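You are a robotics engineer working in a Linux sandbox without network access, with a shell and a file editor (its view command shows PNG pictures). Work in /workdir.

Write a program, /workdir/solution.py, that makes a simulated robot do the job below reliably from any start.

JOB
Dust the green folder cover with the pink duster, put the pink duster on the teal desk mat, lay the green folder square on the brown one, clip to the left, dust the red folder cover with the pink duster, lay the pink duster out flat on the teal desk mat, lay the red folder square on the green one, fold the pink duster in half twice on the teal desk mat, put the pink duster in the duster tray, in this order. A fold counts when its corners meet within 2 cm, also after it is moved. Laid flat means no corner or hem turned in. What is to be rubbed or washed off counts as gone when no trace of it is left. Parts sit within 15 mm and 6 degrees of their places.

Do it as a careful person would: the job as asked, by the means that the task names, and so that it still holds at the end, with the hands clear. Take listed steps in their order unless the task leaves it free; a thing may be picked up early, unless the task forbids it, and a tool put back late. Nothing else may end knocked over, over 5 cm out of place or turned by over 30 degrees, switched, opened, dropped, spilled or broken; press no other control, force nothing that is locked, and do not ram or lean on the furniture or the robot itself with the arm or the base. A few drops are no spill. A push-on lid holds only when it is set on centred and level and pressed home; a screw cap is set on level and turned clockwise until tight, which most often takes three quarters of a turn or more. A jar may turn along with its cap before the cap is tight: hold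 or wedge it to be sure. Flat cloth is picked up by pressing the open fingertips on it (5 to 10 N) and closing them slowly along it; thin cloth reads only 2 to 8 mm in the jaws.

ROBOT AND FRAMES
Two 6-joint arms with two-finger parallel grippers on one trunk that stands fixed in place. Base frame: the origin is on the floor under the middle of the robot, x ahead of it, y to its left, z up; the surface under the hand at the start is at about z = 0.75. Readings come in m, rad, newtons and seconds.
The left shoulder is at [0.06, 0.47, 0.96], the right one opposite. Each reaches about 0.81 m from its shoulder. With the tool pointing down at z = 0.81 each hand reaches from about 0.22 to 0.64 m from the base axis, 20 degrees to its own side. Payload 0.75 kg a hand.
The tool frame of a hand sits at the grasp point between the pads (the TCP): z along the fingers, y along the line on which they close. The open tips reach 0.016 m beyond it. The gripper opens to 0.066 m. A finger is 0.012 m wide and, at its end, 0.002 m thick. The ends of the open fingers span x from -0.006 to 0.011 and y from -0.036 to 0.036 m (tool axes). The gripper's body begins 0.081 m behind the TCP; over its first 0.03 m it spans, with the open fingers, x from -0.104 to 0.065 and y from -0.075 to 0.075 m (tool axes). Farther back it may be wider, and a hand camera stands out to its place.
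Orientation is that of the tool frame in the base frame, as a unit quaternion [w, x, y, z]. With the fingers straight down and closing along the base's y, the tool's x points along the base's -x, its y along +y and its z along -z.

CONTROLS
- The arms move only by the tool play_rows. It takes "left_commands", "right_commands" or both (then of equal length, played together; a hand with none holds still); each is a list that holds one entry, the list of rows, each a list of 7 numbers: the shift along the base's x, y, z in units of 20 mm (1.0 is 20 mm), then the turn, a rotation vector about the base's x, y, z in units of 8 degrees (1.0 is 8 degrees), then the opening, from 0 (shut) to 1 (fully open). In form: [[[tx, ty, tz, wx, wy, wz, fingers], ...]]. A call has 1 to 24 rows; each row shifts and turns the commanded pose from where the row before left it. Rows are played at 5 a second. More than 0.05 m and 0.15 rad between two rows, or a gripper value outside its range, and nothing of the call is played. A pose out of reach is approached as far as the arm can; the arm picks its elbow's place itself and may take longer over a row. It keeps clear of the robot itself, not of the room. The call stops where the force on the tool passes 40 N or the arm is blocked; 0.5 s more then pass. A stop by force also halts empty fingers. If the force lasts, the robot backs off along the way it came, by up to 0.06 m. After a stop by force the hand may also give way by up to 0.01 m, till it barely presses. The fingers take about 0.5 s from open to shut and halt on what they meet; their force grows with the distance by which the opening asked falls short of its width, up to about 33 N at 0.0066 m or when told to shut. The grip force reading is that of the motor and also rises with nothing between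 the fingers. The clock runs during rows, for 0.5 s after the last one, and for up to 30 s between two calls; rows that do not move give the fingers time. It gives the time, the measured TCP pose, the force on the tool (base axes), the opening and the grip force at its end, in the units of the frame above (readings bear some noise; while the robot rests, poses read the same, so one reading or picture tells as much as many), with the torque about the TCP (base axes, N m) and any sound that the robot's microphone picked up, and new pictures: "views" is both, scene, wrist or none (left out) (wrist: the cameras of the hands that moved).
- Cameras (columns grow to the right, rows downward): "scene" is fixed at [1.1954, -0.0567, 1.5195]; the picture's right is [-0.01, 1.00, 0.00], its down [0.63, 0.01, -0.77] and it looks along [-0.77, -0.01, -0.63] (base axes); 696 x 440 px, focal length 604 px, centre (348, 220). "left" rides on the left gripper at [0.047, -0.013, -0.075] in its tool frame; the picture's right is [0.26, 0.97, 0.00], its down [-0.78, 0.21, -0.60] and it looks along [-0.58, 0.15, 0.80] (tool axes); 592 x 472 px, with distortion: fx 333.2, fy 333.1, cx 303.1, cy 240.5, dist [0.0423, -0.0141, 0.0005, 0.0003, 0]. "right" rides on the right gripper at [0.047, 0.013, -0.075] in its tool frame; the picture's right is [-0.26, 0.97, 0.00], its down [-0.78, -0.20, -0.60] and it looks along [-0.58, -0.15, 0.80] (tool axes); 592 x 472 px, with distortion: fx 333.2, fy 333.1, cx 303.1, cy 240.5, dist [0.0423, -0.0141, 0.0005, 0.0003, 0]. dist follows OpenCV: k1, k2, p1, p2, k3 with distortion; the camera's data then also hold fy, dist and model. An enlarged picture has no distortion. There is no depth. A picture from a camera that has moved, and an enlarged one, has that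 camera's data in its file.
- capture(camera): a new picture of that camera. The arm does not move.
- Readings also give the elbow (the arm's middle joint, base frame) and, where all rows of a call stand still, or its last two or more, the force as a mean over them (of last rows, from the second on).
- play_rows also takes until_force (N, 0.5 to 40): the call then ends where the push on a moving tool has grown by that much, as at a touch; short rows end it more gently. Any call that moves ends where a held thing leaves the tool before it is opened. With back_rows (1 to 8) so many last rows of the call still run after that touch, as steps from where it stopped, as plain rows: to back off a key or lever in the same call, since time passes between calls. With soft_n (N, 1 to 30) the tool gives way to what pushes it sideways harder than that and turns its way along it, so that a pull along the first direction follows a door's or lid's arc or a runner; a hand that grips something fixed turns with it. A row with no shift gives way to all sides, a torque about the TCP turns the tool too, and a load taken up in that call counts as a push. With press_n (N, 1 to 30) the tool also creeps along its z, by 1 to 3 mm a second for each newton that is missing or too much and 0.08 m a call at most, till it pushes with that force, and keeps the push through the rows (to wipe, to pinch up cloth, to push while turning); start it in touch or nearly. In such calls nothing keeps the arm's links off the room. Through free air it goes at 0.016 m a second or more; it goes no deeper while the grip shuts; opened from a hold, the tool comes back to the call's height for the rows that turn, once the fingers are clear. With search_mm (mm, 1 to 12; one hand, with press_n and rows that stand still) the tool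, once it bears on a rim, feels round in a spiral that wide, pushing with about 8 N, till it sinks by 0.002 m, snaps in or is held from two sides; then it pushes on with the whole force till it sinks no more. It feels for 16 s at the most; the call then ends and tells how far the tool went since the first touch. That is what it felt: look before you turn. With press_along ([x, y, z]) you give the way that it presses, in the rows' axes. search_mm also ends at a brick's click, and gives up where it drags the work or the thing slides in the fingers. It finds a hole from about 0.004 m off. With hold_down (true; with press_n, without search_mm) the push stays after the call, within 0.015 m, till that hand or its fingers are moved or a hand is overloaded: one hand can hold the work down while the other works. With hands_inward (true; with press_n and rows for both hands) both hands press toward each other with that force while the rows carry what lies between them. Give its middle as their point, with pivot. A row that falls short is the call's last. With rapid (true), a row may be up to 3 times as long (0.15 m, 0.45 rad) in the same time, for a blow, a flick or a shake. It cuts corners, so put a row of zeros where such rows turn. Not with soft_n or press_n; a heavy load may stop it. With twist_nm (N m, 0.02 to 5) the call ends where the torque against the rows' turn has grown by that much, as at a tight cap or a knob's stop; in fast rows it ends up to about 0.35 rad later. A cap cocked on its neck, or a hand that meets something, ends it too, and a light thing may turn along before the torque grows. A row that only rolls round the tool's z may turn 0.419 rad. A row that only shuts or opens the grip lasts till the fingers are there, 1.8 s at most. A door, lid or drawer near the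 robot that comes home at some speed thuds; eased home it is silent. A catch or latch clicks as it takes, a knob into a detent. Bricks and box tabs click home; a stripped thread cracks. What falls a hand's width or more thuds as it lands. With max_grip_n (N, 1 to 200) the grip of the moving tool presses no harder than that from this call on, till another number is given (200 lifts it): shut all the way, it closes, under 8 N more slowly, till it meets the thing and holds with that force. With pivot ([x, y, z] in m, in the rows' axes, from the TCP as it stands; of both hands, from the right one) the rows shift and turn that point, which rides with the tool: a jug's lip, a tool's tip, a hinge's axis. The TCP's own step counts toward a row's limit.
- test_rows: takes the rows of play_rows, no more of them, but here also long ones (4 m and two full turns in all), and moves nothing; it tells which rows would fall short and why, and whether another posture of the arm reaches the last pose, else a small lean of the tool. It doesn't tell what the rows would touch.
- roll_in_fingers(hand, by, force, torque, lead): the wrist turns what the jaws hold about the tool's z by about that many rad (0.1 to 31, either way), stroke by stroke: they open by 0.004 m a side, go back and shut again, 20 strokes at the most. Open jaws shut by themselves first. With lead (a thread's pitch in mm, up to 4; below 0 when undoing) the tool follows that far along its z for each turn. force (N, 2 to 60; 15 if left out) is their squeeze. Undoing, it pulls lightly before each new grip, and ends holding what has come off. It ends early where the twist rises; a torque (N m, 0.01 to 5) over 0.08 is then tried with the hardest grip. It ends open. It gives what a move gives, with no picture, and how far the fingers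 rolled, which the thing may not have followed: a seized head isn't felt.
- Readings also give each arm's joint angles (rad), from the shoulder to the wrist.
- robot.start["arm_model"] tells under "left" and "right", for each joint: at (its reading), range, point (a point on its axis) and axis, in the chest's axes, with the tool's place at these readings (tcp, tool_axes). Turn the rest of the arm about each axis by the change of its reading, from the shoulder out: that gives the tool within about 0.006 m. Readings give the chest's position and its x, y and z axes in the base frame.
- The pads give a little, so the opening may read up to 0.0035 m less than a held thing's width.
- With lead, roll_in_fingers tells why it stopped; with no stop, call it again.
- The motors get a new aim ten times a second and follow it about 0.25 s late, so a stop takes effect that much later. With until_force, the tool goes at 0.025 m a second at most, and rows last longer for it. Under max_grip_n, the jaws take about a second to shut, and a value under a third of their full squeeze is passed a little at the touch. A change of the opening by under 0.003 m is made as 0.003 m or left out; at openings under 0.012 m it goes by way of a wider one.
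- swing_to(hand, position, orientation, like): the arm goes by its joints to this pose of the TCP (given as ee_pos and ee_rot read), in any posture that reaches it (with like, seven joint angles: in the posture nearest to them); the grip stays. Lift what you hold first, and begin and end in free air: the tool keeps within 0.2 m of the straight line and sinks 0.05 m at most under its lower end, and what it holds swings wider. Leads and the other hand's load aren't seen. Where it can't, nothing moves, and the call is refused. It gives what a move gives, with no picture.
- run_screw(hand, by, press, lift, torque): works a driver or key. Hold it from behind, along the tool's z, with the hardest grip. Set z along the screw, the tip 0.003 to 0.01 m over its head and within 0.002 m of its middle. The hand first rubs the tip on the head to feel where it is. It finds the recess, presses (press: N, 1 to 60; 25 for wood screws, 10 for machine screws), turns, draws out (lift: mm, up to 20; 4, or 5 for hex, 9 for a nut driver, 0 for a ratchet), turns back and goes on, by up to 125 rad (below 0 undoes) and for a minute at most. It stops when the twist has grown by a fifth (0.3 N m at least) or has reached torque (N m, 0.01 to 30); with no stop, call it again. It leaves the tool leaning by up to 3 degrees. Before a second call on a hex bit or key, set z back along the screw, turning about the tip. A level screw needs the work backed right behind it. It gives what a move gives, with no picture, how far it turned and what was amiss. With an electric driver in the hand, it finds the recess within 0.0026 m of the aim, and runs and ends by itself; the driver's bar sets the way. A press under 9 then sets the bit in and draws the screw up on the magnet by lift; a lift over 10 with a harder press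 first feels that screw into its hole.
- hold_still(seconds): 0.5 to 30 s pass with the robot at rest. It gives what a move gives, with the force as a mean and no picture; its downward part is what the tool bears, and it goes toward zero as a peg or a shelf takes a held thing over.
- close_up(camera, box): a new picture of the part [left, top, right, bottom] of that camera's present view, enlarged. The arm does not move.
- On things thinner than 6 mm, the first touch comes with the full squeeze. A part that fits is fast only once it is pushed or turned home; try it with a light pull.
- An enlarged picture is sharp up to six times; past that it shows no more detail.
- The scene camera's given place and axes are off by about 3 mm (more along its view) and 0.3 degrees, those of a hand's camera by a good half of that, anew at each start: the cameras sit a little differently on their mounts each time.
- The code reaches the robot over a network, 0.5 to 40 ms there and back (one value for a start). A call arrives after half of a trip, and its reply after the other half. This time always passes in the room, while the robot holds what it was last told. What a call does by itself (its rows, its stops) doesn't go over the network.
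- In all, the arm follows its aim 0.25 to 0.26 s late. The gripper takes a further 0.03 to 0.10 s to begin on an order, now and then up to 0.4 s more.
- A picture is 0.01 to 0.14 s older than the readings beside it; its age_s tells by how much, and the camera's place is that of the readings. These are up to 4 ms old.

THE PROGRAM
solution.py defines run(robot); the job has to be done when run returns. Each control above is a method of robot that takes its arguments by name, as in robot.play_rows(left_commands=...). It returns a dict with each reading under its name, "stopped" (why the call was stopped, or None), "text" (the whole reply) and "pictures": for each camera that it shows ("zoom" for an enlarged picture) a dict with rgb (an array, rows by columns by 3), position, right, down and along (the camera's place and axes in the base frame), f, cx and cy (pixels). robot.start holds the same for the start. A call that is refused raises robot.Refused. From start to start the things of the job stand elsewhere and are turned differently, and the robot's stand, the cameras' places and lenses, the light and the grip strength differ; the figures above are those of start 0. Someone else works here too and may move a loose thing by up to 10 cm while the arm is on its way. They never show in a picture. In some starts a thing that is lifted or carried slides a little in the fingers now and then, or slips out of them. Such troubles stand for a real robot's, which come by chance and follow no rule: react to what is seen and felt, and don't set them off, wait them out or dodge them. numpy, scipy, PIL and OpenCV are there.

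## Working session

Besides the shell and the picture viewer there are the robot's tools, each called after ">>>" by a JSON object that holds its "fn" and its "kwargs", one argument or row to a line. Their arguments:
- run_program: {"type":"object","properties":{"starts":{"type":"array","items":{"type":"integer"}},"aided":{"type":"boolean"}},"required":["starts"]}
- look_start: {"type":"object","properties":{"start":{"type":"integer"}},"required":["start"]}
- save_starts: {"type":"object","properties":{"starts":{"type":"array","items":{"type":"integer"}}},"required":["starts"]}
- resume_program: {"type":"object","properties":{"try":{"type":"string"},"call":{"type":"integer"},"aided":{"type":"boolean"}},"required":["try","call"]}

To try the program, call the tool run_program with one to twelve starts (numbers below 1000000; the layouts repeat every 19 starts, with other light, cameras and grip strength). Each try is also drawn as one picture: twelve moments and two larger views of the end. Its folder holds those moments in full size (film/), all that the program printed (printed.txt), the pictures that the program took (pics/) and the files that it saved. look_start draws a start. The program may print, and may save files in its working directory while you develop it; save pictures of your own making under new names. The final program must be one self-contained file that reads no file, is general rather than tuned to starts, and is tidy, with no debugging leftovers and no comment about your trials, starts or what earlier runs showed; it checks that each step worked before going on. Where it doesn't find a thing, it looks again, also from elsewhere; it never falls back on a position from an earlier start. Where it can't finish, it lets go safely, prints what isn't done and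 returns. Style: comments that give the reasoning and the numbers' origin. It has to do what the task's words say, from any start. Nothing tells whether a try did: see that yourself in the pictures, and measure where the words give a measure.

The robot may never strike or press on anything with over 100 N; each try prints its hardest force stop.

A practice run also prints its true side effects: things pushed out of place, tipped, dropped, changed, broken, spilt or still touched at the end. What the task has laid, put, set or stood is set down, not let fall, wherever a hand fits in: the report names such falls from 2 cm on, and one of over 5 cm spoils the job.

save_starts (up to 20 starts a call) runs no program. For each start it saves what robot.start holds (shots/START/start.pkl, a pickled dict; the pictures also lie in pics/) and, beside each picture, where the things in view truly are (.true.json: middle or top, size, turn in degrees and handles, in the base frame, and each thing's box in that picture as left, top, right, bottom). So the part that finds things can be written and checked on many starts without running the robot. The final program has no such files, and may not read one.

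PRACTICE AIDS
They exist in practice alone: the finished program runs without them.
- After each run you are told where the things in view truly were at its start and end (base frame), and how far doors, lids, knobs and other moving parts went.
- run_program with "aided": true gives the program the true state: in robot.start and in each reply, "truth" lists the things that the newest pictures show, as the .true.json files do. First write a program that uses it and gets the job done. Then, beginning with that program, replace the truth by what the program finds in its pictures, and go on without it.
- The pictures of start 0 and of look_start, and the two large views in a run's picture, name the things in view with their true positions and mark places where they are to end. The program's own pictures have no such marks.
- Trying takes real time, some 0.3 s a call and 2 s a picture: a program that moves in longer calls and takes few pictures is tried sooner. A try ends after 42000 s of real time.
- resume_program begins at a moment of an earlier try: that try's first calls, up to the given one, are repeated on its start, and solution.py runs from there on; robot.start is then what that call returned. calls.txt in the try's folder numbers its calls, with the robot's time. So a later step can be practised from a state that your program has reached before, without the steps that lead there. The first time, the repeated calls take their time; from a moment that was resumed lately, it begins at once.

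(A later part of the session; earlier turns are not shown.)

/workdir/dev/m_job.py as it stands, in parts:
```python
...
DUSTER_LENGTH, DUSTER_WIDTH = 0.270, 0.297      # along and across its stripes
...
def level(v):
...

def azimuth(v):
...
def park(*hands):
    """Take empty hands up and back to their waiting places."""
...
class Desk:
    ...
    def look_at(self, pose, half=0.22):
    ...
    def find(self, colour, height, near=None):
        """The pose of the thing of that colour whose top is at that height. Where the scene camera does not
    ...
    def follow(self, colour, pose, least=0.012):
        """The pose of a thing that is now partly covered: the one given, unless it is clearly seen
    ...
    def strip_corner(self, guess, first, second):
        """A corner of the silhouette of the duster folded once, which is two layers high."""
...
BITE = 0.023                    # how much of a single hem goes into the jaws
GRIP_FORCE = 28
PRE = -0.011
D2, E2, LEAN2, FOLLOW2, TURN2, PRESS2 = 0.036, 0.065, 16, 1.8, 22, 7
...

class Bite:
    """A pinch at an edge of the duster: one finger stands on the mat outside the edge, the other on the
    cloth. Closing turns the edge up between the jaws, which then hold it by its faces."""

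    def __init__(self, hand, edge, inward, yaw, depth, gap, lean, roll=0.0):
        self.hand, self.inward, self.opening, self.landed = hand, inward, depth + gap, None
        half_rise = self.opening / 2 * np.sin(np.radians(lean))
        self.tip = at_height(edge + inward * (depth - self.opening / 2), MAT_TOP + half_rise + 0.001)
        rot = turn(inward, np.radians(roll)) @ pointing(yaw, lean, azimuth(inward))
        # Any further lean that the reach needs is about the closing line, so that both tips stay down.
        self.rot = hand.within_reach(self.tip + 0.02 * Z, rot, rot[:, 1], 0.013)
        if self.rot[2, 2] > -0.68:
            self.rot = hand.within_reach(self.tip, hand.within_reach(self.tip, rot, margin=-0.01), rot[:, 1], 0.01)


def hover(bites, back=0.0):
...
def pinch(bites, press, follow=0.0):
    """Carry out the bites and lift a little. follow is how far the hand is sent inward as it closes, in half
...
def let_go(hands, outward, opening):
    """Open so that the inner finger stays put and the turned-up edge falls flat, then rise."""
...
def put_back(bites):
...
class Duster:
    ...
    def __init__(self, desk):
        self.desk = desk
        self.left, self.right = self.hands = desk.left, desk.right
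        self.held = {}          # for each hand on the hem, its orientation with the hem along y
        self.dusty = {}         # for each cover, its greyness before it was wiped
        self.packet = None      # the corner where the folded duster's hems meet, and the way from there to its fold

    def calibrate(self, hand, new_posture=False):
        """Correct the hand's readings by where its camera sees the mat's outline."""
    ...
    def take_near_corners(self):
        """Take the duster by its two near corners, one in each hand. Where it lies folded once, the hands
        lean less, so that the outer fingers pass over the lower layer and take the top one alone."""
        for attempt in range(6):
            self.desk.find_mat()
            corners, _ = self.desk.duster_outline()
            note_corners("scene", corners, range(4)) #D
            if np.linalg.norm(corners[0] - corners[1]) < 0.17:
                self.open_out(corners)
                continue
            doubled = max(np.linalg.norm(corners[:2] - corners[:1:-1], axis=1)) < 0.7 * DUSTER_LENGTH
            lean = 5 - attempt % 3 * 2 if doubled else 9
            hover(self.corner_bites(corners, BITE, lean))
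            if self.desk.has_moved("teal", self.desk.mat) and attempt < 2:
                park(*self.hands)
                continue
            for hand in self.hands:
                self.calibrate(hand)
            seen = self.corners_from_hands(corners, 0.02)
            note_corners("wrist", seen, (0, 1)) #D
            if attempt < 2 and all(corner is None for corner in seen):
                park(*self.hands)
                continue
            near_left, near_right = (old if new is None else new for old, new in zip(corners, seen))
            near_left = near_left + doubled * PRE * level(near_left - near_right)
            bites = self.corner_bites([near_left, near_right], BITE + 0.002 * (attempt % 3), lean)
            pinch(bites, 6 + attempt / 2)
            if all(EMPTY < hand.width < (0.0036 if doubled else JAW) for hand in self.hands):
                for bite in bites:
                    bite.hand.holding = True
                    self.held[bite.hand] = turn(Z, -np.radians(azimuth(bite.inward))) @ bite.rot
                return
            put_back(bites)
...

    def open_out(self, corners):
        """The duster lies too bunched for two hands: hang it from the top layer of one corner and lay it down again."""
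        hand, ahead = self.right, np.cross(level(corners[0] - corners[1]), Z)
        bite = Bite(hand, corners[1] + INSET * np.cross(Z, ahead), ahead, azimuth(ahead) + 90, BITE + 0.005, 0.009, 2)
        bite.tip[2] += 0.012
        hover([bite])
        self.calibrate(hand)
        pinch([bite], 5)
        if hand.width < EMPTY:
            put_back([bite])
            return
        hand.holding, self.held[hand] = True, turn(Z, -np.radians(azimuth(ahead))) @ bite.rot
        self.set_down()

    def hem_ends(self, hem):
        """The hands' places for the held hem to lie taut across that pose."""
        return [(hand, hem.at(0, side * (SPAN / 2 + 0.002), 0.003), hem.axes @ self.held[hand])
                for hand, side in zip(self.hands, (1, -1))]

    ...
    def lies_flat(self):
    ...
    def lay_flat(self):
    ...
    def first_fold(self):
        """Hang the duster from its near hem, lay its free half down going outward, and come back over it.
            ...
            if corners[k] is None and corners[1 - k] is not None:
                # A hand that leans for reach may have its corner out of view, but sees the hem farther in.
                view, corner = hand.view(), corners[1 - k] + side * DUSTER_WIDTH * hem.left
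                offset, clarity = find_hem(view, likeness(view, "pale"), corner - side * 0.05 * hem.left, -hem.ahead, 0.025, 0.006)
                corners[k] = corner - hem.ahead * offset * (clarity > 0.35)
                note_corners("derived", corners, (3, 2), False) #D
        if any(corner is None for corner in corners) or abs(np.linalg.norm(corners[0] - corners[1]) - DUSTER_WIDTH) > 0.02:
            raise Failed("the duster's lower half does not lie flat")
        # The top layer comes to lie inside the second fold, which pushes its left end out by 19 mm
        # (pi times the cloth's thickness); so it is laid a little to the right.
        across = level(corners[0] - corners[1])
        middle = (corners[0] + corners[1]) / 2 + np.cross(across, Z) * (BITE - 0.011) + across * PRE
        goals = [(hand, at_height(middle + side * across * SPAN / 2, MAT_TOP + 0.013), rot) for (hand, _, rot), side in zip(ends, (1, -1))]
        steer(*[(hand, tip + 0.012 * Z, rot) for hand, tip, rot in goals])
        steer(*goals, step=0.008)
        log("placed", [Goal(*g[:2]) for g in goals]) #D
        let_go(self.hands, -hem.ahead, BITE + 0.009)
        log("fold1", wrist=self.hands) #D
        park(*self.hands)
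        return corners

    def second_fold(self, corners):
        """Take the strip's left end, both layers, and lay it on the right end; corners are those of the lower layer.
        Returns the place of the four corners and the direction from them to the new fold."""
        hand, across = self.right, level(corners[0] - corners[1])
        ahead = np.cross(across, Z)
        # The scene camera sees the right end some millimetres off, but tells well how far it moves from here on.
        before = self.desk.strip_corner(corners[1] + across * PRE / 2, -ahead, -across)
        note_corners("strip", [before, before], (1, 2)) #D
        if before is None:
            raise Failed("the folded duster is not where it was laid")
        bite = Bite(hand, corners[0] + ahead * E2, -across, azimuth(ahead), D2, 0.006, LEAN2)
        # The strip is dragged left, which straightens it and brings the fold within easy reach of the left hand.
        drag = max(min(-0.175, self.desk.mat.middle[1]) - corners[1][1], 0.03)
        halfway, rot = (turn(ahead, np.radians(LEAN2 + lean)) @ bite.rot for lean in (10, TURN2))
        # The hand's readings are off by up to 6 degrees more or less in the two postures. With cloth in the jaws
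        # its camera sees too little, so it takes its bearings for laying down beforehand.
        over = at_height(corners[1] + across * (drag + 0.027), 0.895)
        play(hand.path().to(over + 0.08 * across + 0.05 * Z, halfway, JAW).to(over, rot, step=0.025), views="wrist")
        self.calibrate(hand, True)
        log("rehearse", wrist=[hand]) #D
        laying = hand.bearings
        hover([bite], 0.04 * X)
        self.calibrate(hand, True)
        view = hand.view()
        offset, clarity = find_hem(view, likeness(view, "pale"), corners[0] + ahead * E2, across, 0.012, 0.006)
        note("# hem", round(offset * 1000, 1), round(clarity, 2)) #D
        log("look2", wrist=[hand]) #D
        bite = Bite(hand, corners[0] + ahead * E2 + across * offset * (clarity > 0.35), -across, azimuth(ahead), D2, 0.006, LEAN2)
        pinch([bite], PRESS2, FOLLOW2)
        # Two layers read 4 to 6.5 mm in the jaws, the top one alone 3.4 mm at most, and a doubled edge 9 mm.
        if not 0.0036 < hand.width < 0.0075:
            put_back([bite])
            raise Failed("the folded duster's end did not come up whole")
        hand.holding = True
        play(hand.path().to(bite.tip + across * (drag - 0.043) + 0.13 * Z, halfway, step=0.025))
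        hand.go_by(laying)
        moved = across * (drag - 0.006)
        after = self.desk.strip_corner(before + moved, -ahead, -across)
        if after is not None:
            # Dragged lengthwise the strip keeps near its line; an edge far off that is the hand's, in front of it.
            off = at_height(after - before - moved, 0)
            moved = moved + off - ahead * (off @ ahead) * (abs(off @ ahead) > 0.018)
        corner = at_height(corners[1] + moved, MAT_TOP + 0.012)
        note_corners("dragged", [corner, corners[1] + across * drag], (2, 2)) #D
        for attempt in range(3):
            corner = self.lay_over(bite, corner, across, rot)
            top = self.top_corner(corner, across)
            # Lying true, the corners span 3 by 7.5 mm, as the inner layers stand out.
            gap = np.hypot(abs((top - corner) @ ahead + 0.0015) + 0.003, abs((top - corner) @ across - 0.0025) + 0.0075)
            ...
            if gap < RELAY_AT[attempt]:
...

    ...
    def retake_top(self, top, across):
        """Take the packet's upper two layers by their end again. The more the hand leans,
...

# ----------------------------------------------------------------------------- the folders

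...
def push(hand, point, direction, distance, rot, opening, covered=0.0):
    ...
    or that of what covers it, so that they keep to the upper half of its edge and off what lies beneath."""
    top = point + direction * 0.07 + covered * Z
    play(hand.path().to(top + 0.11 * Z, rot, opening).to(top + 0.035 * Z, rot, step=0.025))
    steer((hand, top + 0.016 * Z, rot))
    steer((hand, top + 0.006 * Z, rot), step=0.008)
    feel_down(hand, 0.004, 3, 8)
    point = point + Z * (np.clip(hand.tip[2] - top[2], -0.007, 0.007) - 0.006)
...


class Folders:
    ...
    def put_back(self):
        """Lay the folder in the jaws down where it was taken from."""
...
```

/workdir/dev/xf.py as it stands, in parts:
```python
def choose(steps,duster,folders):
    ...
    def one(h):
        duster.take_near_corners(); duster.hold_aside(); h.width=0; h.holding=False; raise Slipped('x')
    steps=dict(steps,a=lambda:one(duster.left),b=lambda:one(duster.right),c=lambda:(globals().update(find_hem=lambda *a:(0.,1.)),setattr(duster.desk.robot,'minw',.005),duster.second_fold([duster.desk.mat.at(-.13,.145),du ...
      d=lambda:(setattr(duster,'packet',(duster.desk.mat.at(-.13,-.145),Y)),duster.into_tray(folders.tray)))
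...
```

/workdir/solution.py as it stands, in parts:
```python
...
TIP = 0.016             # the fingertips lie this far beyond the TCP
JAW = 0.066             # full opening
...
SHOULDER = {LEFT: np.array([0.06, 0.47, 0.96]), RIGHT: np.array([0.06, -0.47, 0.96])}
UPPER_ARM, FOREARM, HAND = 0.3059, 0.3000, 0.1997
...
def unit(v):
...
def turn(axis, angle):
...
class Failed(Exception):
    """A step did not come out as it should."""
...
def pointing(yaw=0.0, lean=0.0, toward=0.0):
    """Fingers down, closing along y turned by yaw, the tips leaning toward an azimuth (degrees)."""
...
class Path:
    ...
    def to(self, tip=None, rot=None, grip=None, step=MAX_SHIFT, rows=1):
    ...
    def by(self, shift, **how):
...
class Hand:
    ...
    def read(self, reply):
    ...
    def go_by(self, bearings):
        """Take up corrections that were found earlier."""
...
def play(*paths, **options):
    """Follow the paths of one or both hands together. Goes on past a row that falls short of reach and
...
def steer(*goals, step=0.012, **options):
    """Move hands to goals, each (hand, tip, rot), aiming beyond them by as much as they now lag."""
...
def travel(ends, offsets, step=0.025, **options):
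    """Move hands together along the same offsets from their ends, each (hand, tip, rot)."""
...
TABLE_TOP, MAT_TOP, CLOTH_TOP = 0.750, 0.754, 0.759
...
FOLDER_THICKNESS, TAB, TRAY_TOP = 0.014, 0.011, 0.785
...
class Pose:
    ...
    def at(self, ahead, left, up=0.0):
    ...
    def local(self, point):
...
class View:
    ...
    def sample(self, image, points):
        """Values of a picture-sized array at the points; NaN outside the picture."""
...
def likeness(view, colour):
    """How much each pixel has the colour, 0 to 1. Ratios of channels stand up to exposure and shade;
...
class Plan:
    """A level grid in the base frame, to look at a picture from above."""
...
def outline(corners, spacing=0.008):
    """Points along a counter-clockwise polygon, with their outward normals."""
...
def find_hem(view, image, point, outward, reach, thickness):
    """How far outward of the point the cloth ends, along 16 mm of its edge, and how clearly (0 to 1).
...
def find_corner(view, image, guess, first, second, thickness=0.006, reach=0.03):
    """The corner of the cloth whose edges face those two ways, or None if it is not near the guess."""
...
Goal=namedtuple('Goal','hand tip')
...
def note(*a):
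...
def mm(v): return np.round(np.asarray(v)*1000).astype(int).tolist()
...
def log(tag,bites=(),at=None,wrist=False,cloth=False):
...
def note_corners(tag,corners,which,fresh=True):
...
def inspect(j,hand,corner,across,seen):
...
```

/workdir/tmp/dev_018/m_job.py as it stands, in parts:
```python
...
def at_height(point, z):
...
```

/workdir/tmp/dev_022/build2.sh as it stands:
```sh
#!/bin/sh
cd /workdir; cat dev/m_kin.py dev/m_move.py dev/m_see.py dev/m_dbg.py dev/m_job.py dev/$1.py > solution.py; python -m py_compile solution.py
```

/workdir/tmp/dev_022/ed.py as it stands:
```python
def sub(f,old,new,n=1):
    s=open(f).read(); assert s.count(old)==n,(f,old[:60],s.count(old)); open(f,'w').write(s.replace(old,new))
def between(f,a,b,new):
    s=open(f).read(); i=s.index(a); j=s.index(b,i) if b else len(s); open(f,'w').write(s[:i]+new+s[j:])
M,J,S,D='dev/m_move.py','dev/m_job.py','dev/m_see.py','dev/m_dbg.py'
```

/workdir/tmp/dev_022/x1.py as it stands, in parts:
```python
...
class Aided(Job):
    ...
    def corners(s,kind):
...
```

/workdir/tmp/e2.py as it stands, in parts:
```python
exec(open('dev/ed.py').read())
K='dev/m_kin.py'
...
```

View /workdir/tmp/a.png

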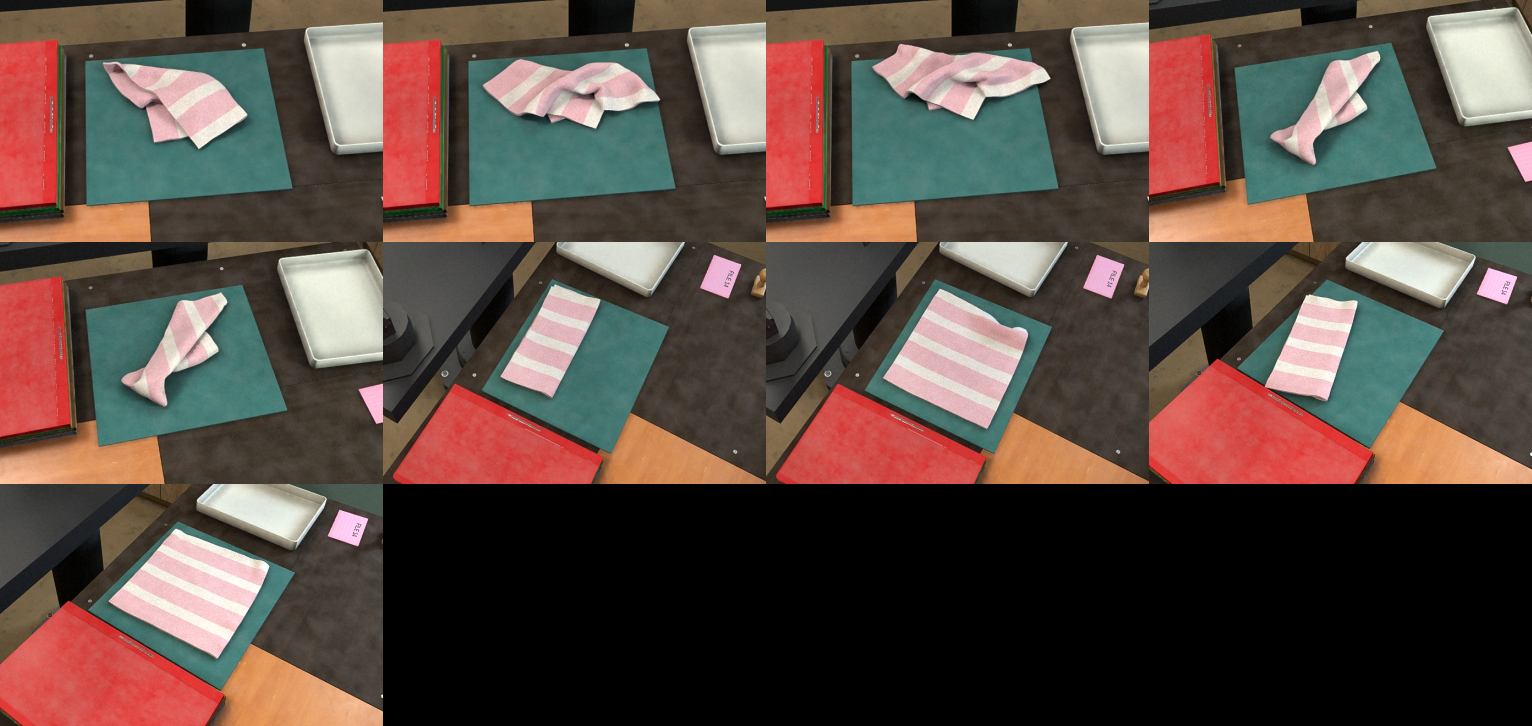

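```bash
cd /workdir && rm -rf tmp/dev_023 && cp -r dev tmp/dev_023 && python - <<'E'
exec(open('dev/ed.py').read())
between(J,'''PRE = -0.011''','''class Bite:''','''# The top layer of the first fold comes to lie inside the second one, which pushes its ends out by 19 mm in all
# (pi times the cloth's thickness). Laid this far to the right, it stands out as much at either end.
TOP_SHIFT = 0.012
MIDWAY = 0.065                  # from the hems of the duster folded once to its middle


''')
sub(J,'''GRIP_FORCE = 28
''','''GRIP_FORCE = 28                 # N; with no force given, the jaws stall on cloth at 3 to 6 N
''')
sub(J,'''near_left + doubled * PRE * level(near_left - near_right)''','''near_left - doubled * TOP_SHIFT * level(near_left - near_right)''')
sub(J,'''            if np.linalg.norm(corners[0] - corners[1]) < 0.17:
                self.open_out(corners)
                continue
''','''            if np.linalg.norm(corners[0] - corners[1]) < 0.17:
                raise Failed("the duster lies too bunched for two hands")
''')
between(J,'''    def open_out(self, corners):''','''    def hem_ends(self, hem):''','')
sub(J,'''        # The top layer comes to lie inside the second fold, which pushes its left end out by 19 mm
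        # (pi times the cloth's thickness); so it is laid a little to the right.
        across = level(corners[0] - corners[1])
        middle = (corners[0] + corners[1]) / 2 + np.cross(across, Z) * (BITE - 0.011) + across * PRE
''','''        # Let go, the hem that is turned up in the jaws falls outward, to 10 mm less than the bite's depth.
        across = level(corners[0] - corners[1])
        middle = (corners[0] + corners[1]) / 2 + np.cross(across, Z) * (BITE - 0.010) - across * TOP_SHIFT
''')
between(J,'''    def second_fold(self, corners):''','''# ----------------------------------------------------------------------------- the folders''','''    def second_fold(self, corners):
        """Take the strip's left end, both layers, and lay it on the right end; corners are those of the lower layer.
        Returns the place of the four corners and the direction from them to the new fold."""
        hand, across = self.right, level(corners[0] - corners[1])
        ahead = np.cross(across, Z)
        # The scene camera sees the right end some millimetres off, but tells well how far it moves from here on.
        before = self.desk.strip_corner(corners[1] - across * TOP_SHIFT / 2, -ahead, -across)
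        note_corners("strip", [before, before], (1, 2)) #D
        if before is None:
            raise Failed("the folded duster is not where it was laid")
        # With this depth and lean, the outer fingertip is 10 mm below the inner one and gets under both layers.
        depth, lean, end = 0.036, 16, corners[0] + ahead * MIDWAY
        bite = Bite(hand, end, -across, azimuth(ahead), depth, 0.006, lean)
        # The strip is dragged left, which straightens it and brings the fold within easy reach of the left hand.
        drag = max(min(-0.175, self.desk.mat.middle[1] + 0.022) - corners[1][1], 0.03)
        # The hand swings over with the cloth, until it leans 22 degrees the other way.
        halfway, rot = (turn(ahead, np.radians(lean + beyond)) @ bite.rot for beyond in (10, 22))
        # The hand's readings are off by up to 6 degrees more or less in the two postures. With cloth in the jaws
        # its camera sees too little, so it takes its bearings for laying down beforehand.
        over = at_height(corners[1] + across * (drag + 0.027), 0.895)
        play(hand.path().to(over + 0.08 * across + 0.05 * Z, halfway, JAW).to(over, rot, step=0.025), views="wrist")
        self.calibrate(hand, True)
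        log("rehearse", wrist=[hand]) #D
        laying = hand.bearings
        hover([bite], 0.04 * X)
        self.calibrate(hand, True)
        view = hand.view()
        offset, clarity = find_hem(view, likeness(view, "pale"), end, across, 0.020, 0.006)
        note("# hem", round(offset * 1000, 1), round(clarity, 2)) #D
        log("look2", wrist=[hand]) #D
        bite = Bite(hand, end + across * offset * (clarity > 0.35), -across, azimuth(ahead), depth, 0.006, lean)
        pinch([bite], 7, 1.8)
        # Two layers read 3.8 to 6.5 mm in the jaws, the top one alone 3.4 mm at most, and a doubled edge 9 mm.
        if not 0.0035 < hand.width < 0.0075:
            put_back([bite])
            raise Failed("the folded duster's end did not come up whole")
        hand.holding = True
        play(hand.path().to(bite.tip + across * (drag - 0.043) + 0.13 * Z, halfway, step=0.025))
        hand.go_by(laying)
        moved = across * (drag - 0.006)
        after = self.desk.strip_corner(before + moved, -ahead, -across)
        if after is not None:
            # Dragged lengthwise the strip keeps near its line; an edge far off that is the hand's, in front of it.
            off = at_height(after - before - moved, 0)
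            moved = moved + off - ahead * (off @ ahead) * (abs(off @ ahead) > 0.018)
        corner = at_height(corners[1] + moved, MAT_TOP + 0.012)
        note_corners("dragged", [corner, corners[1] + across * drag], (2, 2)) #D
        # Let go, the hems fall outward, to 8 mm less than the depth that the bite has truly had.
        off = bite.landed - bite.tip
        to_tip = ahead * (MIDWAY + off @ ahead + 0.002) + across * (depth - off @ across - 0.008) + 0.012 * Z
        return self.lay_over(corner, across, to_tip, rot), across

    def lay_over(self, corner, across, to_tip, rot):
        """Lay the end in the right hand on the strip's other end, with the fingertips that far from its near corner.
        Returns where that corner was seen to be."""
        hand, ahead = self.right, np.cross(across, Z)
        # From a little nearer to the robot, the hand's camera sees the corner beside the cloth that hangs from it.
        back, upright = ahead * min(0.02 + 0.06 * rot[:, 2] @ ahead, 0.035), across * 0.11 + 0.11 * Z
        travel([(hand, corner + to_tip, rot)], [upright, across * 0.02 + 0.07 * Z - back], views="wrist")
        view = hand.view()
        image = likeness(view, "pale")
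        for outward, inset, reach in ((-across, ahead * 0.035, 0.034), (-ahead, across * 0.014, 0.025), (-across, ahead * 0.025, 0.010)):
            offset, clarity = find_hem(view, image, corner + inset, outward, reach, 0.011)
            corner = corner + outward * offset * (clarity > 0.6)
            note("# hem2", round(offset * 1000, 1), round(clarity, 2)) #D
        log("over2", wrist=[hand]) #D
        note_corners("target", [corner, corner], (2, 1), False) #D
        # That look has skewed the fold, which would later pull the top askew; so the fold is rolled anew.
        end = corner + to_tip
        travel([(hand, end, rot)], [upright, across * 0.04 + 0.075 * Z, across * 0.022 + 0.036 * Z])
        steer((hand, end + 0.012 * Z, rot))
        steer((hand, end, rot), step=0.008)
        log("placed", [Goal(hand, end)]) #D
        let_go([hand], -across + 0.4 * Z, 0.048)
        return corner

    def top_corner(self, corner, across):
        """The outermost corner of the packet's upper two layers. They end in a white stripe, and the lower two in a pink one."""
        hand, ahead = self.right, np.cross(across, Z)
        for back in (0.02, 0.05):
            play(hand.path().to(at_height(corner - back * ahead + 0.02 * across, 0.85 + back), pointing(azimuth(ahead)), JAW), views="wrist")
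            self.calibrate(hand, True)
            view = hand.view()
            pale = likeness(view, "pale")
            # A hem that hangs over is tinged by the layers under it, but then it is also the packet's outline.
            for image in (pale - likeness(view, "pink"), pale):
                seen = find_corner(view, image, at_height(corner, MAT_TOP + 0.018), -ahead, -across, 0.0)
                if seen is not None:
                    inspect(self, hand, corner, across, seen) #D
                    return seen
        raise Failed("the duster's corners do not meet")

    def nudge(self, corner, across, shift):
        """Draw the packet's top along by that much, with both open fingertips resting on it."""
        hand, ahead = self.right, np.cross(across, Z)
        rot = pointing(azimuth(ahead) + 90)
        start = at_height(corner + ahead * 0.07 + across * 0.035 - shift / 2, MAT_TOP + 0.024)
        play(hand.path().to(start + 0.05 * Z, rot, JAW, step=0.035))
        steer((hand, start + 0.012 * Z, rot))
        steer((hand, start - 0.010 * Z, rot), step=0.008)
        end = hand.tip + shift
        for _ in range(2):
            steer((hand, at_height(end, hand.tip[2]), rot), step=0.004)
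        log("nudging", [Goal(hand, end)]) #D
        play(hand.path().to(hand.tip + 0.03 * Z, step=0.01).by(0.05 * Z))

    def even_up(self, corner, across):
        """Check that the corners meet, and draw the top over if they do not. As that is less exact than
        laying it, and the check is good to 4 mm, a packet that may be within the 20 mm is left alone."""
        ahead = np.cross(across, Z)
        for attempt in range(3):
            off = at_height(self.top_corner(corner, across) - corner + 0.0015 * ahead - 0.0025 * across, 0)
            # Lying true, the corners span 3 by 8 mm, as the inner layers stand out.
            gap = np.hypot(abs(off @ ahead) + 0.003, abs(off @ across) + 0.008)
            note("# gap seen", round(gap * 1000)) #D
            if gap < (0.022, 0.022, 0.028)[attempt]:
                return
            if attempt < 2:
                self.nudge(corner, across, -off)
        raise Failed("the duster's corners do not meet")

    def fold_twice(self):
        if not self.lies_flat():
            self.lay_flat()
        self.packet = self.second_fold(self.first_fold())
        self.even_up(*self.packet)
        park(self.right)
        log("fold2") #D

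    # -- putting it away

    def bite_at_fold(self, fold, across):
        """The left hand's bite on the packet's fold, and its lean. Where it has to reach far, it leans along the
        packet rather than forward, which over the tray would straighten its wrist so that it cannot be steered."""
        ahead = np.cross(across, Z)
        for lean in range(16, 27, 2):
            bite = Bite(self.left, fold, -across, azimuth(ahead), 0.042, 0.008, lean)
            if bite.rot[:, 2] @ ahead < 0.2:
                break
        return bite, lean

    def take_packet(self):
        """Take the packet by its fold; returns the bite and its lean."""
        corner, across = self.packet
        hand, ahead = self.left, np.cross(across, Z)
        fold = at_height(corner + ahead * MIDWAY + across * DUSTER_WIDTH / 2, MAT_TOP + 0.014)
        for _ in range(4):
            bite, _ = self.bite_at_fold(fold, across)
            # A hand that leans forward for reach keeps the fold in view by staying back as much.
            hover([bite], ahead * (0.015 + 0.10 * bite.rot[:, 2] @ ahead))
            self.calibrate(hand, True)
            view = hand.view()
            offset, clarity = find_hem(view, likeness(view, "pale"), fold, across, 0.03, 0.0)
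            note("# spine", round(offset * 1000), round(clarity, 2)) #D
            log("spine", wrist=[hand]) #D
            if clarity < 0.35:
                raise Failed("the folded duster is not where it was laid")
            fold = fold + offset * across
            bite, lean = self.bite_at_fold(fold, across)
            pinch([bite], 6, 1.4)
            # All four layers read 8.5 mm or more.
            if hand.width > 0.006:
                hand.holding = True
                return bite, lean
            put_back([bite])
        raise Failed("the folded duster could not be picked up")

    def is_in(self, tray, views):
        """Whether the tray's middle shows the duster, of which two thirds are pink, in any of the views."""
        middle = Plan(tray.moved(0, 0, z=-0.009), -0.07, 0.07, -0.05, 0.05, 0.004).points
        pink = [np.nan_to_num(view.sample(likeness(view, "pink"), middle)).mean() for view in views]
        note("# pink", np.round(pink, 2)) #D
        return max(pink) > 0.15

    def into_tray(self, near):
        """Draw the packet over the tray's wall. It stays nearly flat all the way; hung up, its layers would fan out."""
        hand, (_, across) = self.left, self.packet
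        tray = self.desk.find("pale", TRAY_TOP, near)
        if self.reached_tray and self.is_in(tray, [self.desk.look_at(tray)]):
            return
        bite, lean = self.take_packet()
        tray = self.desk.follow("pale", tray)
        # The packet goes as straight as the tray's length allows, with its fold 45 mm above the wall.
        station = np.clip(tray.local(bite.tip)[0], -0.04, 0.04)
        rot = turn(Z, tray.yaw - np.radians(azimuth(across) - 90)) @ bite.rot
        path = hand.path().to(at_height(hand.tip + 0.02 * across, TRAY_TOP + 0.055), step=0.02)
        play(path.to(tray.at(station, -0.12, 0.045), rot, step=0.025))
        log("wall", at=tray, cloth=True) #D
        # Drawn along the tray's floor with the hand low and leaning by 32 degrees, the layers pull straight again.
        rot = turn(tray.ahead, np.radians(lean - 32)) @ rot
        play(hand.path().to(tray.at(station, -0.05, 0.035), step=0.015).to(tray.at(station, -0.008, 0.010), rot, step=0.012))
        log("in1", at=tray, cloth=True) #D
        for left in (0.010, 0.046):
            steer((hand, tray.at(station, left, -0.008), rot), step=0.010)
        self.reached_tray = True
        log("in", at=tray, cloth=True) #D
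        let_go([hand], tray.left + 0.6 * Z, 0.030)
        log("let", at=tray, cloth=True, wrist=[hand]) #D
        from_above = hand.view()
        park(hand)
        log("end", at=tray, cloth=True) #D
        if not self.is_in(tray, [from_above, self.desk.look_at(tray)]):
            raise Failed("the duster is not in the tray")


''')
sub(J,'''        self.packet = None      # the corner where the folded duster's hems meet, and the way from there to its fold
''','''        self.packet = None      # the corner where the folded duster's hems meet, and the way from there to its fold
        self.reached_tray = False
''')
sub(J,'''    top = point + direction * 0.07 + covered * Z
''','''    top = point + direction * 0.07 + covered * Z
    # With its wrist within 0.2 m of its shoulder the hand would meet its own arm, so there it leans away.
    outward = at_height(point - direction * 0.030 - SHOULDER[hand.side], 0)
    rot = turn(np.cross(Z, unit(outward)), max(0.2 - np.linalg.norm(outward), 0) / (HAND + TIP)) @ rot
''')
sub('dev/xf.py',"duster.retake_top(duster.desk.mat.at(-.13,-.05),Y),duster.open_out([duster.desk.mat.at(-.13,.05),duster.desk.mat.at(-.13,-.05)]),","duster.nudge(duster.desk.mat.at(-.13,-.05),Y,.008*X),duster.even_up(duster.desk.mat.at(-.13,-.05),Y),")
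E
grep -n "PRE\b\|D2\|E2\|E4\|D4\|LEAN\|AIM2\|TURN[24]\|DRAG_Z\|PRESS" dev/m_job.py; sh dev/build2.sh xf && python dev/fake.py 11 14 2>&1 | grep -v "^  soft" | tail -30; python -m pyflakes solution.py 2>&1 | head
```

```text
    d=lambda:(setattr(duster,'packet',(duster.desk.mat.at(-.13,-.145),Y)),duster.into_tray(folders.tray)))
                                                                          ~~~~~~~~~~~~~~~~^^^^^^^^^^^^^^
  File "/workdir/solution.py", line 1401, in into_tray
    raise Failed("the duster is not in the tray")
solution.Failed: the duster is not in the tray

During handling of the above exception, another exception occurred:

Traceback (most recent call last):
  File "/workdir/dev/fake.py", line 36, in <module>
    f=Fake(int(n)); f.bad={}; solution.run(f); print(n,'t',round(f.r['time_s'])); [print('   ',k,v) for k,v in f.bad.items()]
                              ~~~~~~~~~~~~^^^
  File "/workdir/solution.py", line 1722, in run
    step()
    ~~~~^^
  File "/workdir/solution.py", line 1742, in g
    except Failed as e: print('  soft',e); let_go_safely(duster,folders)
                                           ~~~~~~~~~~~~~^^^^^^^^^^^^^^^^
  File "/workdir/solution.py", line 1697, in let_go_safely
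    park(*duster.hands)
    ~~~~^^^^^^^^^^^^^^^
  File "/workdir/solution.py", line 703, in park
    play(*paths)
    ~~~~^^^^^^^^
  File "/workdir/solution.py", line 240, in play
    reply = paths[0].hand.robot.play_rows(**commands, **wanted)
  File "/workdir/dev/fake.py", line 17, in play_rows
    row=np.array(row); assert np.isfinite(row).all() and np.linalg.norm(row[:3])<=2.5 and np.linalg.norm(row[3:6])*np.radians(8)<=.15
                              ^^^^^^^^^^^^^^^^^^^^^^^^^^^^^^^^^^^^^^^^^^^^^^^^^^^^^^^^^^^^^^^^^^^^^^^^^^^^^^^^^^^^^^^^^^^^^^^^^^^^^^^
AssertionError
python3.13: No module named pyflakes
```

```bash
cd /workdir && ls dev && wc -l dev/m_*.py && cat dev/fake.py && cat dev/xf.py && cat dev/build2.sh
```

```text
base0.py
build.sh
build2.sh
cal1.py
cov.py
dustmap.py
ed.py
fake.py
fitk.py
foldsum.py
kin.py
lib.py
m_dbg.py
m_job.py
m_kin.py
m_move.py
m_see.py
rel.py
rel2.py
sheet.py
t1.py
t2.py
t3.py
t4.py
t5.py
t6.py
t7.py
t8.py
t9.py
t_base.py
tv1.py
x1.py
x2.py
x3.py
x4.py
x5.py
x6.py
x7.py
xf.py
   65 dev/m_dbg.py
 1062 dev/m_job.py
   80 dev/m_kin.py
  212 dev/m_move.py
  317 dev/m_see.py
 1736 total
# dry run of solution.py against a kinematic stand-in, only to catch coding errors and reach problems
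import sys,pickle,json,os,glob,numpy as np
from scipy.spatial.transform import Rotation as Ro
sys.path.insert(0,'/workdir'); os.makedirs('/tmp/fake',exist_ok=True); os.chdir('/tmp/fake')
for f in glob.glob('*'): os.remove(f)
class Fake:
    class Refused(Exception): pass
    def __init__(s,n):
        s.start=pickle.load(open(f'/workdir/shots/{n}/start.pkl','rb')); s.start['truth']=sum([json.load(open(f'/workdir/shots/{n}/pics/000_{c}.true.json'))['things'] for c in('scene','left','right')],[])
        s.start['truth']+=[dict(name='duster tray',centre=list(np.array([t for t in s.start['truth'] if t['name']=='green folder' and 'centre' in t][0]['centre'])+[0,.012,0]),yaw=-90,tilt=0)]
        s.r=dict(s.start); s.r.update(stopped=None,text='')
    def play_rows(s,left_commands=None,right_commands=None,**o):
        for h,c in(('left',left_commands),('right',right_commands)):
            if not c: continue
            assert 1<=len(c[0])<=24; json.dumps(c)
            for row in c[0]:
                row=np.array(row); assert np.isfinite(row).all() and np.linalg.norm(row[:3])<=2.5 and np.linalg.norm(row[3:6])*np.radians(8)<=.15
                s.r[h+'_ee_pos']=list(s.r[h+'_ee_pos']+row[:3]*.02); q=np.array(s.r[h+'_ee_rot'])
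                s.r[h+'_ee_rot']=list((Ro.from_rotvec(row[3:6]*np.radians(8))*Ro.from_quat(q[[1,2,3,0]])).as_quat()[[3,0,1,2]]); s.r[h+'_gripper_width']=max(row[6]*.066,getattr(s,"minw",.010))
                check(s,h)
        s.r['time_s']+=.5+.2*len((left_commands or right_commands)[0]); return dict(s.r)
    def swing_to(s,hand,position,orientation,like):
        assert len(like)==7; json.dumps([position,orientation,like]); s.r[hand+'_ee_pos']=position; s.r[hand+'_ee_rot']=orientation; return dict(s.r)
    def capture(s,**k): return dict(s.r)
    def hold_still(s,**k): return dict(s.r)
    def close_up(s,**k): return dict(s.r,pictures={'zoom':s.start['pictures'][k['camera']]})
import solution
def check(s,h):
    q=s.r[h+'_ee_rot']; Rm=Ro.from_quat([q[1],q[2],q[3],q[0]]).as_matrix(); p=np.array(s.r[h+'_ee_pos']); j=solution.inverse(h,p,Rm)
    d=np.linalg.norm(p-solution.HAND*Rm[:,2]-solution.SHOULDER[h]); bad=[i for i in range(6) if not solution.JOINT_LOW[i]+.03<j[i]<solution.JOINT_HIGH[i]-.03]
    if d>.597 or bad or abs(j[4])<.3:
        f=sys._getframe(); names=[]
        while f: names.append(f.f_code.co_name); f=f.f_back
        k=(h[0],([n for n in names if (hasattr(solution.Duster,n) or hasattr(solution.Folders,n) or n in('push','park','inspect')) and n!='rub_along']+['?'])[0],'far' if d>.597 else str(bad)); s.bad.setdefault(k,(np.round(p,2).tolist(),np.round(j,1).tolist()))
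for n in sys.argv[1:]:
    f=Fake(int(n)); f.bad={}; solution.run(f); print(n,'t',round(f.r['time_s'])); [print('   ',k,v) for k,v in f.bad.items()]

def choose(steps,duster,folders):
    def soft(f):
        def g():
            try: f()
            except Failed as e: print('  soft',e); let_go_safely(duster,folders)
        return g
    def sq():
        d=duster.desk; g=d.find('green',GREEN_TOP); keepf,keepp=d.find,d.protrusion; st=Pose(.48,-.425,.778,0); folders.stack_top=st
        L=[(st.at(0,.13),Y,.015),(st.at(0,-.15),-Y,.03),(st.at(-.2,0),-X,.02),(st.at(.2,0),X,.02)]
        d.find=lambda c,h,n=None:n; d.protrusion=lambda c,p:L.pop() if L else keepp(c,p)
        try: folders.square('green','brown')
        finally: d.find,d.protrusion=keepf,keepp
    def one(h):
        duster.take_near_corners(); duster.hold_aside(); h.width=0; h.holding=False; raise Slipped('x')
    steps=dict(steps,a=lambda:one(duster.left),b=lambda:one(duster.right),c=lambda:(globals().update(find_hem=lambda *a:(0.,1.)),setattr(duster.desk.robot,'minw',.005),duster.second_fold([duster.desk.mat.at(-.13,.145),duster.desk.mat.at(-.13,-.145)]),duster.nudge(duster.desk.mat.at(-.13,-.05),Y,.008*X),duster.even_up(duster.desk.mat.at(-.13,-.05),Y),setattr(duster.desk.robot,'minw',.01)),e=sq,
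      d=lambda:(setattr(duster,'packet',(duster.desk.mat.at(-.13,-.145),Y)),duster.into_tray(folders.tray)))
    steps.pop("put the duster in the tray")
    return {k:soft(f) for k,f in steps.items()}
#!/bin/sh
cd /workdir; cat dev/m_kin.py dev/m_move.py dev/m_see.py dev/m_dbg.py dev/m_job.py dev/$1.py > solution.py; python -m py_compile solution.py
```

```bash
cd /workdir && cat dev/m_move.py
```

```text
# ----------------------------------------------------------------------------- moving

ROW_SHIFT, ROW_TURN = 0.020, np.radians(8)      # units of a row
MAX_SHIFT, MAX_TURN = 0.045, 0.14               # per row, just under the robot's limits
ROWS_PER_CALL = 24
EMPTY = 0.0007                                  # shut jaws read up to 0.3 mm when empty, 1.2 mm or more on cloth


class Failed(Exception):
    """A step did not come out as it should."""


class Slipped(Failed):
    pass


class Blocked(Failed):
    pass


def pointing(yaw=0.0, lean=0.0, toward=0.0):
    """Fingers down, closing along y turned by yaw, the tips leaning toward an azimuth (degrees)."""
    azimuth = np.radians(toward)
    axis = vec(np.sin(azimuth), -np.cos(azimuth), 0)
    return turn(axis, np.radians(lean)) @ turn(Z, np.radians(yaw)) @ DOWN


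class Path:
    """Poses of the point between the fingertips, one for each row."""

    def __init__(self, hand):
        self.hand, self.side = hand, hand.side
        self.tip, self.rot, self.grip = hand.aim, hand.aim_rot, hand.grip
        self.poses = []

    def to(self, tip=None, rot=None, grip=None, step=MAX_SHIFT, rows=1):
        tip = self.tip if tip is None else np.array(tip, float)
        rot = self.hand.within_reach(tip, self.rot if rot is None else rot)
        grip = self.grip if grip is None else grip
        shift, rotation = tip - self.tip, turn_between(self.rot, rot)
        rows = int(np.ceil(max(rows, np.linalg.norm(shift) / step, np.linalg.norm(rotation) / 0.11) - 1e-6))
        for share in np.arange(1, rows + 1) / rows:
            place = self.tip + share * shift
            self.poses.append((place, self.hand.within_reach(place, turn(rotation, share) @ self.rot),
                               self.grip + share * (grip - self.grip)))
        self.tip, self.rot, self.grip = tip, rot, grip
        return self

    def by(self, shift, **how):
        return self.to(self.tip + shift, **how)


class Hand:
    """One arm: where it is, and its aim, which the soft joints follow only roughly.
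    Both are true poses, that is the readings corrected by the hand's tilt and shift."""

    def __init__(self, robot, side):
        self.robot, self.side = robot, side
        self.tilt, self.shift, self.gain = np.eye(3), np.zeros(3), 1.0
        self.upright = self.bearings        # as last found with the fingers down
        self.calibrated = self.holding = False
        # The hand waits where it hides nothing from the scene camera: in front of the trunk,
        # or out to its side if that camera looks over the robot's shoulder.
        from_behind = robot.start["pictures"]["scene"]["position"][0] < 0.15
        x, y, z, yaw = (0.26, 0.62, 1.05, 30) if from_behind else (0.16, 0.22, 1.02, -70)
        outward = 1 if side == LEFT else -1
        self.park, self.park_rot, self.park_joints = vec(x, y * outward, z), pointing(yaw * outward), None
        self.read(robot.start)
        self.aim, self.aim_rot, self.grip = self.tip, self.rot, min(self.width, JAW)

    def read(self, reply):
        w, x, y, z = reply[self.side + "_ee_rot"]
        self.rot = self.tilt @ Rotation.from_quat([x, y, z, w]).as_matrix()
        self.tip = reply[self.side + "_ee_pos"] + self.shift + TIP * self.rot[:, 2]
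        self.picture = reply.get("pictures", {}).get(self.side)
        self.force = np.array(reply.get(self.side + "_mean force") or reply[self.side + "_force"])
        self.width, self.joints = reply[self.side + "_gripper_width"], np.array(reply[self.side + "_joint angles"])

    @property
    def tcp(self):
        return self.tip - TIP * self.rot[:, 2]

    @property
    def bearings(self):
        return self.tilt, self.shift

    def view(self):
        """What the hand's camera sees now."""
        if self.picture is None:
            self.picture = self.robot.capture(camera=self.side)["pictures"][self.side]
        return View(self.picture, self.gain, self.side).corrected(self.tilt, self.tcp - self.shift, self.shift)

    def correct(self, rotation, shift):
        """Take note that the hand truly stands turned about its TCP and shifted by this much more."""
        self.tip = self.tip + shift + TIP * (rotation @ self.rot - self.rot)[:, 2]
        self.aim = self.aim + shift + TIP * (rotation @ self.aim_rot - self.aim_rot)[:, 2]
        self.rot, self.aim_rot = rotation @ self.rot, rotation @ self.aim_rot
        self.tilt, self.shift = rotation @ self.tilt, self.shift + shift

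    def go_by(self, bearings):
        """Take up corrections that were found earlier."""
        tilt, shift = bearings
        self.correct(tilt @ self.tilt.T, shift - self.shift)

    def reaches(self, tip, rot):
        """Whether the pose is within reach, with enough to spare for aiming beyond it."""
        return spare_reach(tip - (TIP + HAND) * rot[:, 2] - SHOULDER[self.side]) > 0.010

    def within_reach(self, tip, rot, axis=None, margin=0.0):
        """The orientation, leant outward (about axis, if given) no more than reaching the tip needs."""
        to_tip = tip - self.shift - SHOULDER[self.side]
        best = np.cross(rot[:, 2], to_tip)
        axis = unit(best) if axis is None else unit(axis) * np.sign(axis @ best)
        leant = Rotation.from_rotvec(np.outer(np.radians(np.arange(0, 75, 0.5)), axis)).as_matrix() @ rot
        spare = spare_reach(to_tip - TIP * leant[:, :, 2] - HAND * leant[:, :, 2] @ self.tilt)
        good = np.flatnonzero(spare >= margin)
        return leant[good[0] if len(good) else spare.argmax()]

    def path(self):
        return Path(self)

    def rows(self, poses):
        rows, tcp, rot = [], self.aim - TIP * self.aim_rot[:, 2], self.aim_rot
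        for tip, next_rot, grip in poses:
            shift, rotation = tip - TIP * next_rot[:, 2] - tcp, turn_between(rot, next_rot)
            shift *= min(1, 0.0499 / max(np.linalg.norm(shift), 1e-9))
            rotation *= min(1, 0.149 / max(np.linalg.norm(rotation), 1e-9))
            rows.append([*(shift / ROW_SHIFT).tolist(), *(rotation @ self.tilt / ROW_TURN).tolist(), float(np.clip(grip / JAW, 0, 1))])
            tcp, rot = tcp + shift, turn(rotation, 1) @ rot
        return rows, tcp + TIP * rot[:, 2], rot

    def settle(self):
        """At the parking place: after a stop the aim is only roughly known, and the wrist may have
        flipped over. A swing by the joints to the same pose puts both right."""
        if self.park_joints is None:
            self.park_joints = self.joints
        if np.linalg.norm(self.tip - self.park) > 0.011 or np.abs(self.joints - self.park_joints).max() > 0.4:
            x, y, z, w = Rotation.from_matrix(self.tilt.T @ self.park_rot).as_quat().tolist()
            position = self.park - TIP * self.park_rot[:, 2] - self.shift
            reply = self.robot.swing_to(hand=self.side, position=position.tolist(), orientation=[w, x, y, z], like=self.park_joints.tolist())
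            self.read(reply)
            self.aim, self.aim_rot = self.park, self.park_rot
            trace(self, reply, {}) #D


def play(*paths, **options):
    """Follow the paths of one or both hands together. Goes on past a row that falls short of reach and
    past a shift of the load in the jaws; raises Slipped at a lost load and Blocked at any other stop."""
    length = max(len(path.poses) for path in paths)
    for path in paths:
        path.poses += [(path.tip, path.rot, path.grip)] * (length - len(path.poses))
    done = 0
    while done < length:
        count = min(ROWS_PER_CALL, length - done)
        commands = {path.side + "_commands": [path.hand.rows(path.poses[done:done + count])[0]] for path in paths}
        # Pictures are wanted only at the end.
        wanted = {name: value for name, value in options.items() if name != "views" or done + count == length}
        reply = paths[0].hand.robot.play_rows(**commands, **wanted)
        stop = reply["stopped"] or ""
        short = dict(re.findall(r"(left|right) hand out of reach.*?row (\d+)", reply["text"]))
        count = min(count, max(map(int, [*short.values(), *re.findall(r"row (\d+)", stop)[:1]]), default=count)) or 1
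        for path in paths:
            hand = path.hand
            hand.read(reply)
            aim = hand.rows(path.poses[done:done + count])[1:]
            hand.aim, hand.aim_rot = (hand.tip, hand.rot) if stop or hand.side in short else aim
            hand.grip = path.poses[done + count - 1][2]
            if stop and "press_n" in options:
                # The press has found its own height; going back to the planned one would add to it.
                path.poses = [(at_height(tip, hand.tip[2]), rot, grip) for tip, rot, grip in path.poses]
            trace(hand, reply, options) #D
        done += count
        if any(path.hand.holding and path.hand.width < EMPTY for path in paths):
            raise Slipped("what was held slipped out of the fingers")
        if stop and "left the tool" not in stop:
            raise Blocked(stop)


def in_step(*moves, step=MAX_SHIFT, rows=1):
    """Extend several paths, each given as (path, tip, rot), so that they arrive together."""
    for path, tip, rot in moves:
        rot = path.hand.within_reach(tip, path.rot if rot is None else rot)
        rows = max(rows, np.linalg.norm(tip - path.tip) / step, np.linalg.norm(turn_between(path.rot, rot)) / 0.11)
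    for path, tip, rot in moves:
        path.to(tip, rot, rows=rows)


def steer(*goals, step=0.012, **options):
    """Move hands to goals, each (hand, tip, rot), aiming beyond them by as much as they now lag."""
    moves = [(hand.path(), tip + np.clip(hand.aim - hand.tip, -0.025, 0.025), hand.aim_rot @ hand.rot.T @ rot)
             for hand, tip, rot in goals]
    in_step(*moves, step=step)
    play(*[path for path, _, _ in moves], **options)


def feel_down(hand, step, steps, force):
    """Go down step by step until the hand bears that force. The arm gives from 0.2 to 1 mm for each newton,
    and going down, the joints' friction reads as up to 5 N."""
    for _ in range(steps):
        if hand.force[2] > force:
            break
        play(hand.path().by(-step * Z))


def travel(ends, offsets, step=0.025, **options):
    """Move hands together along the same offsets from their ends, each (hand, tip, rot)."""
    paths = [hand.path() for hand, _, _ in ends]
    for offset in offsets:
        in_step(*[(path, tip + offset, rot) for path, (_, tip, rot) in zip(paths, ends)], step=step)
    play(*paths, **options)
```

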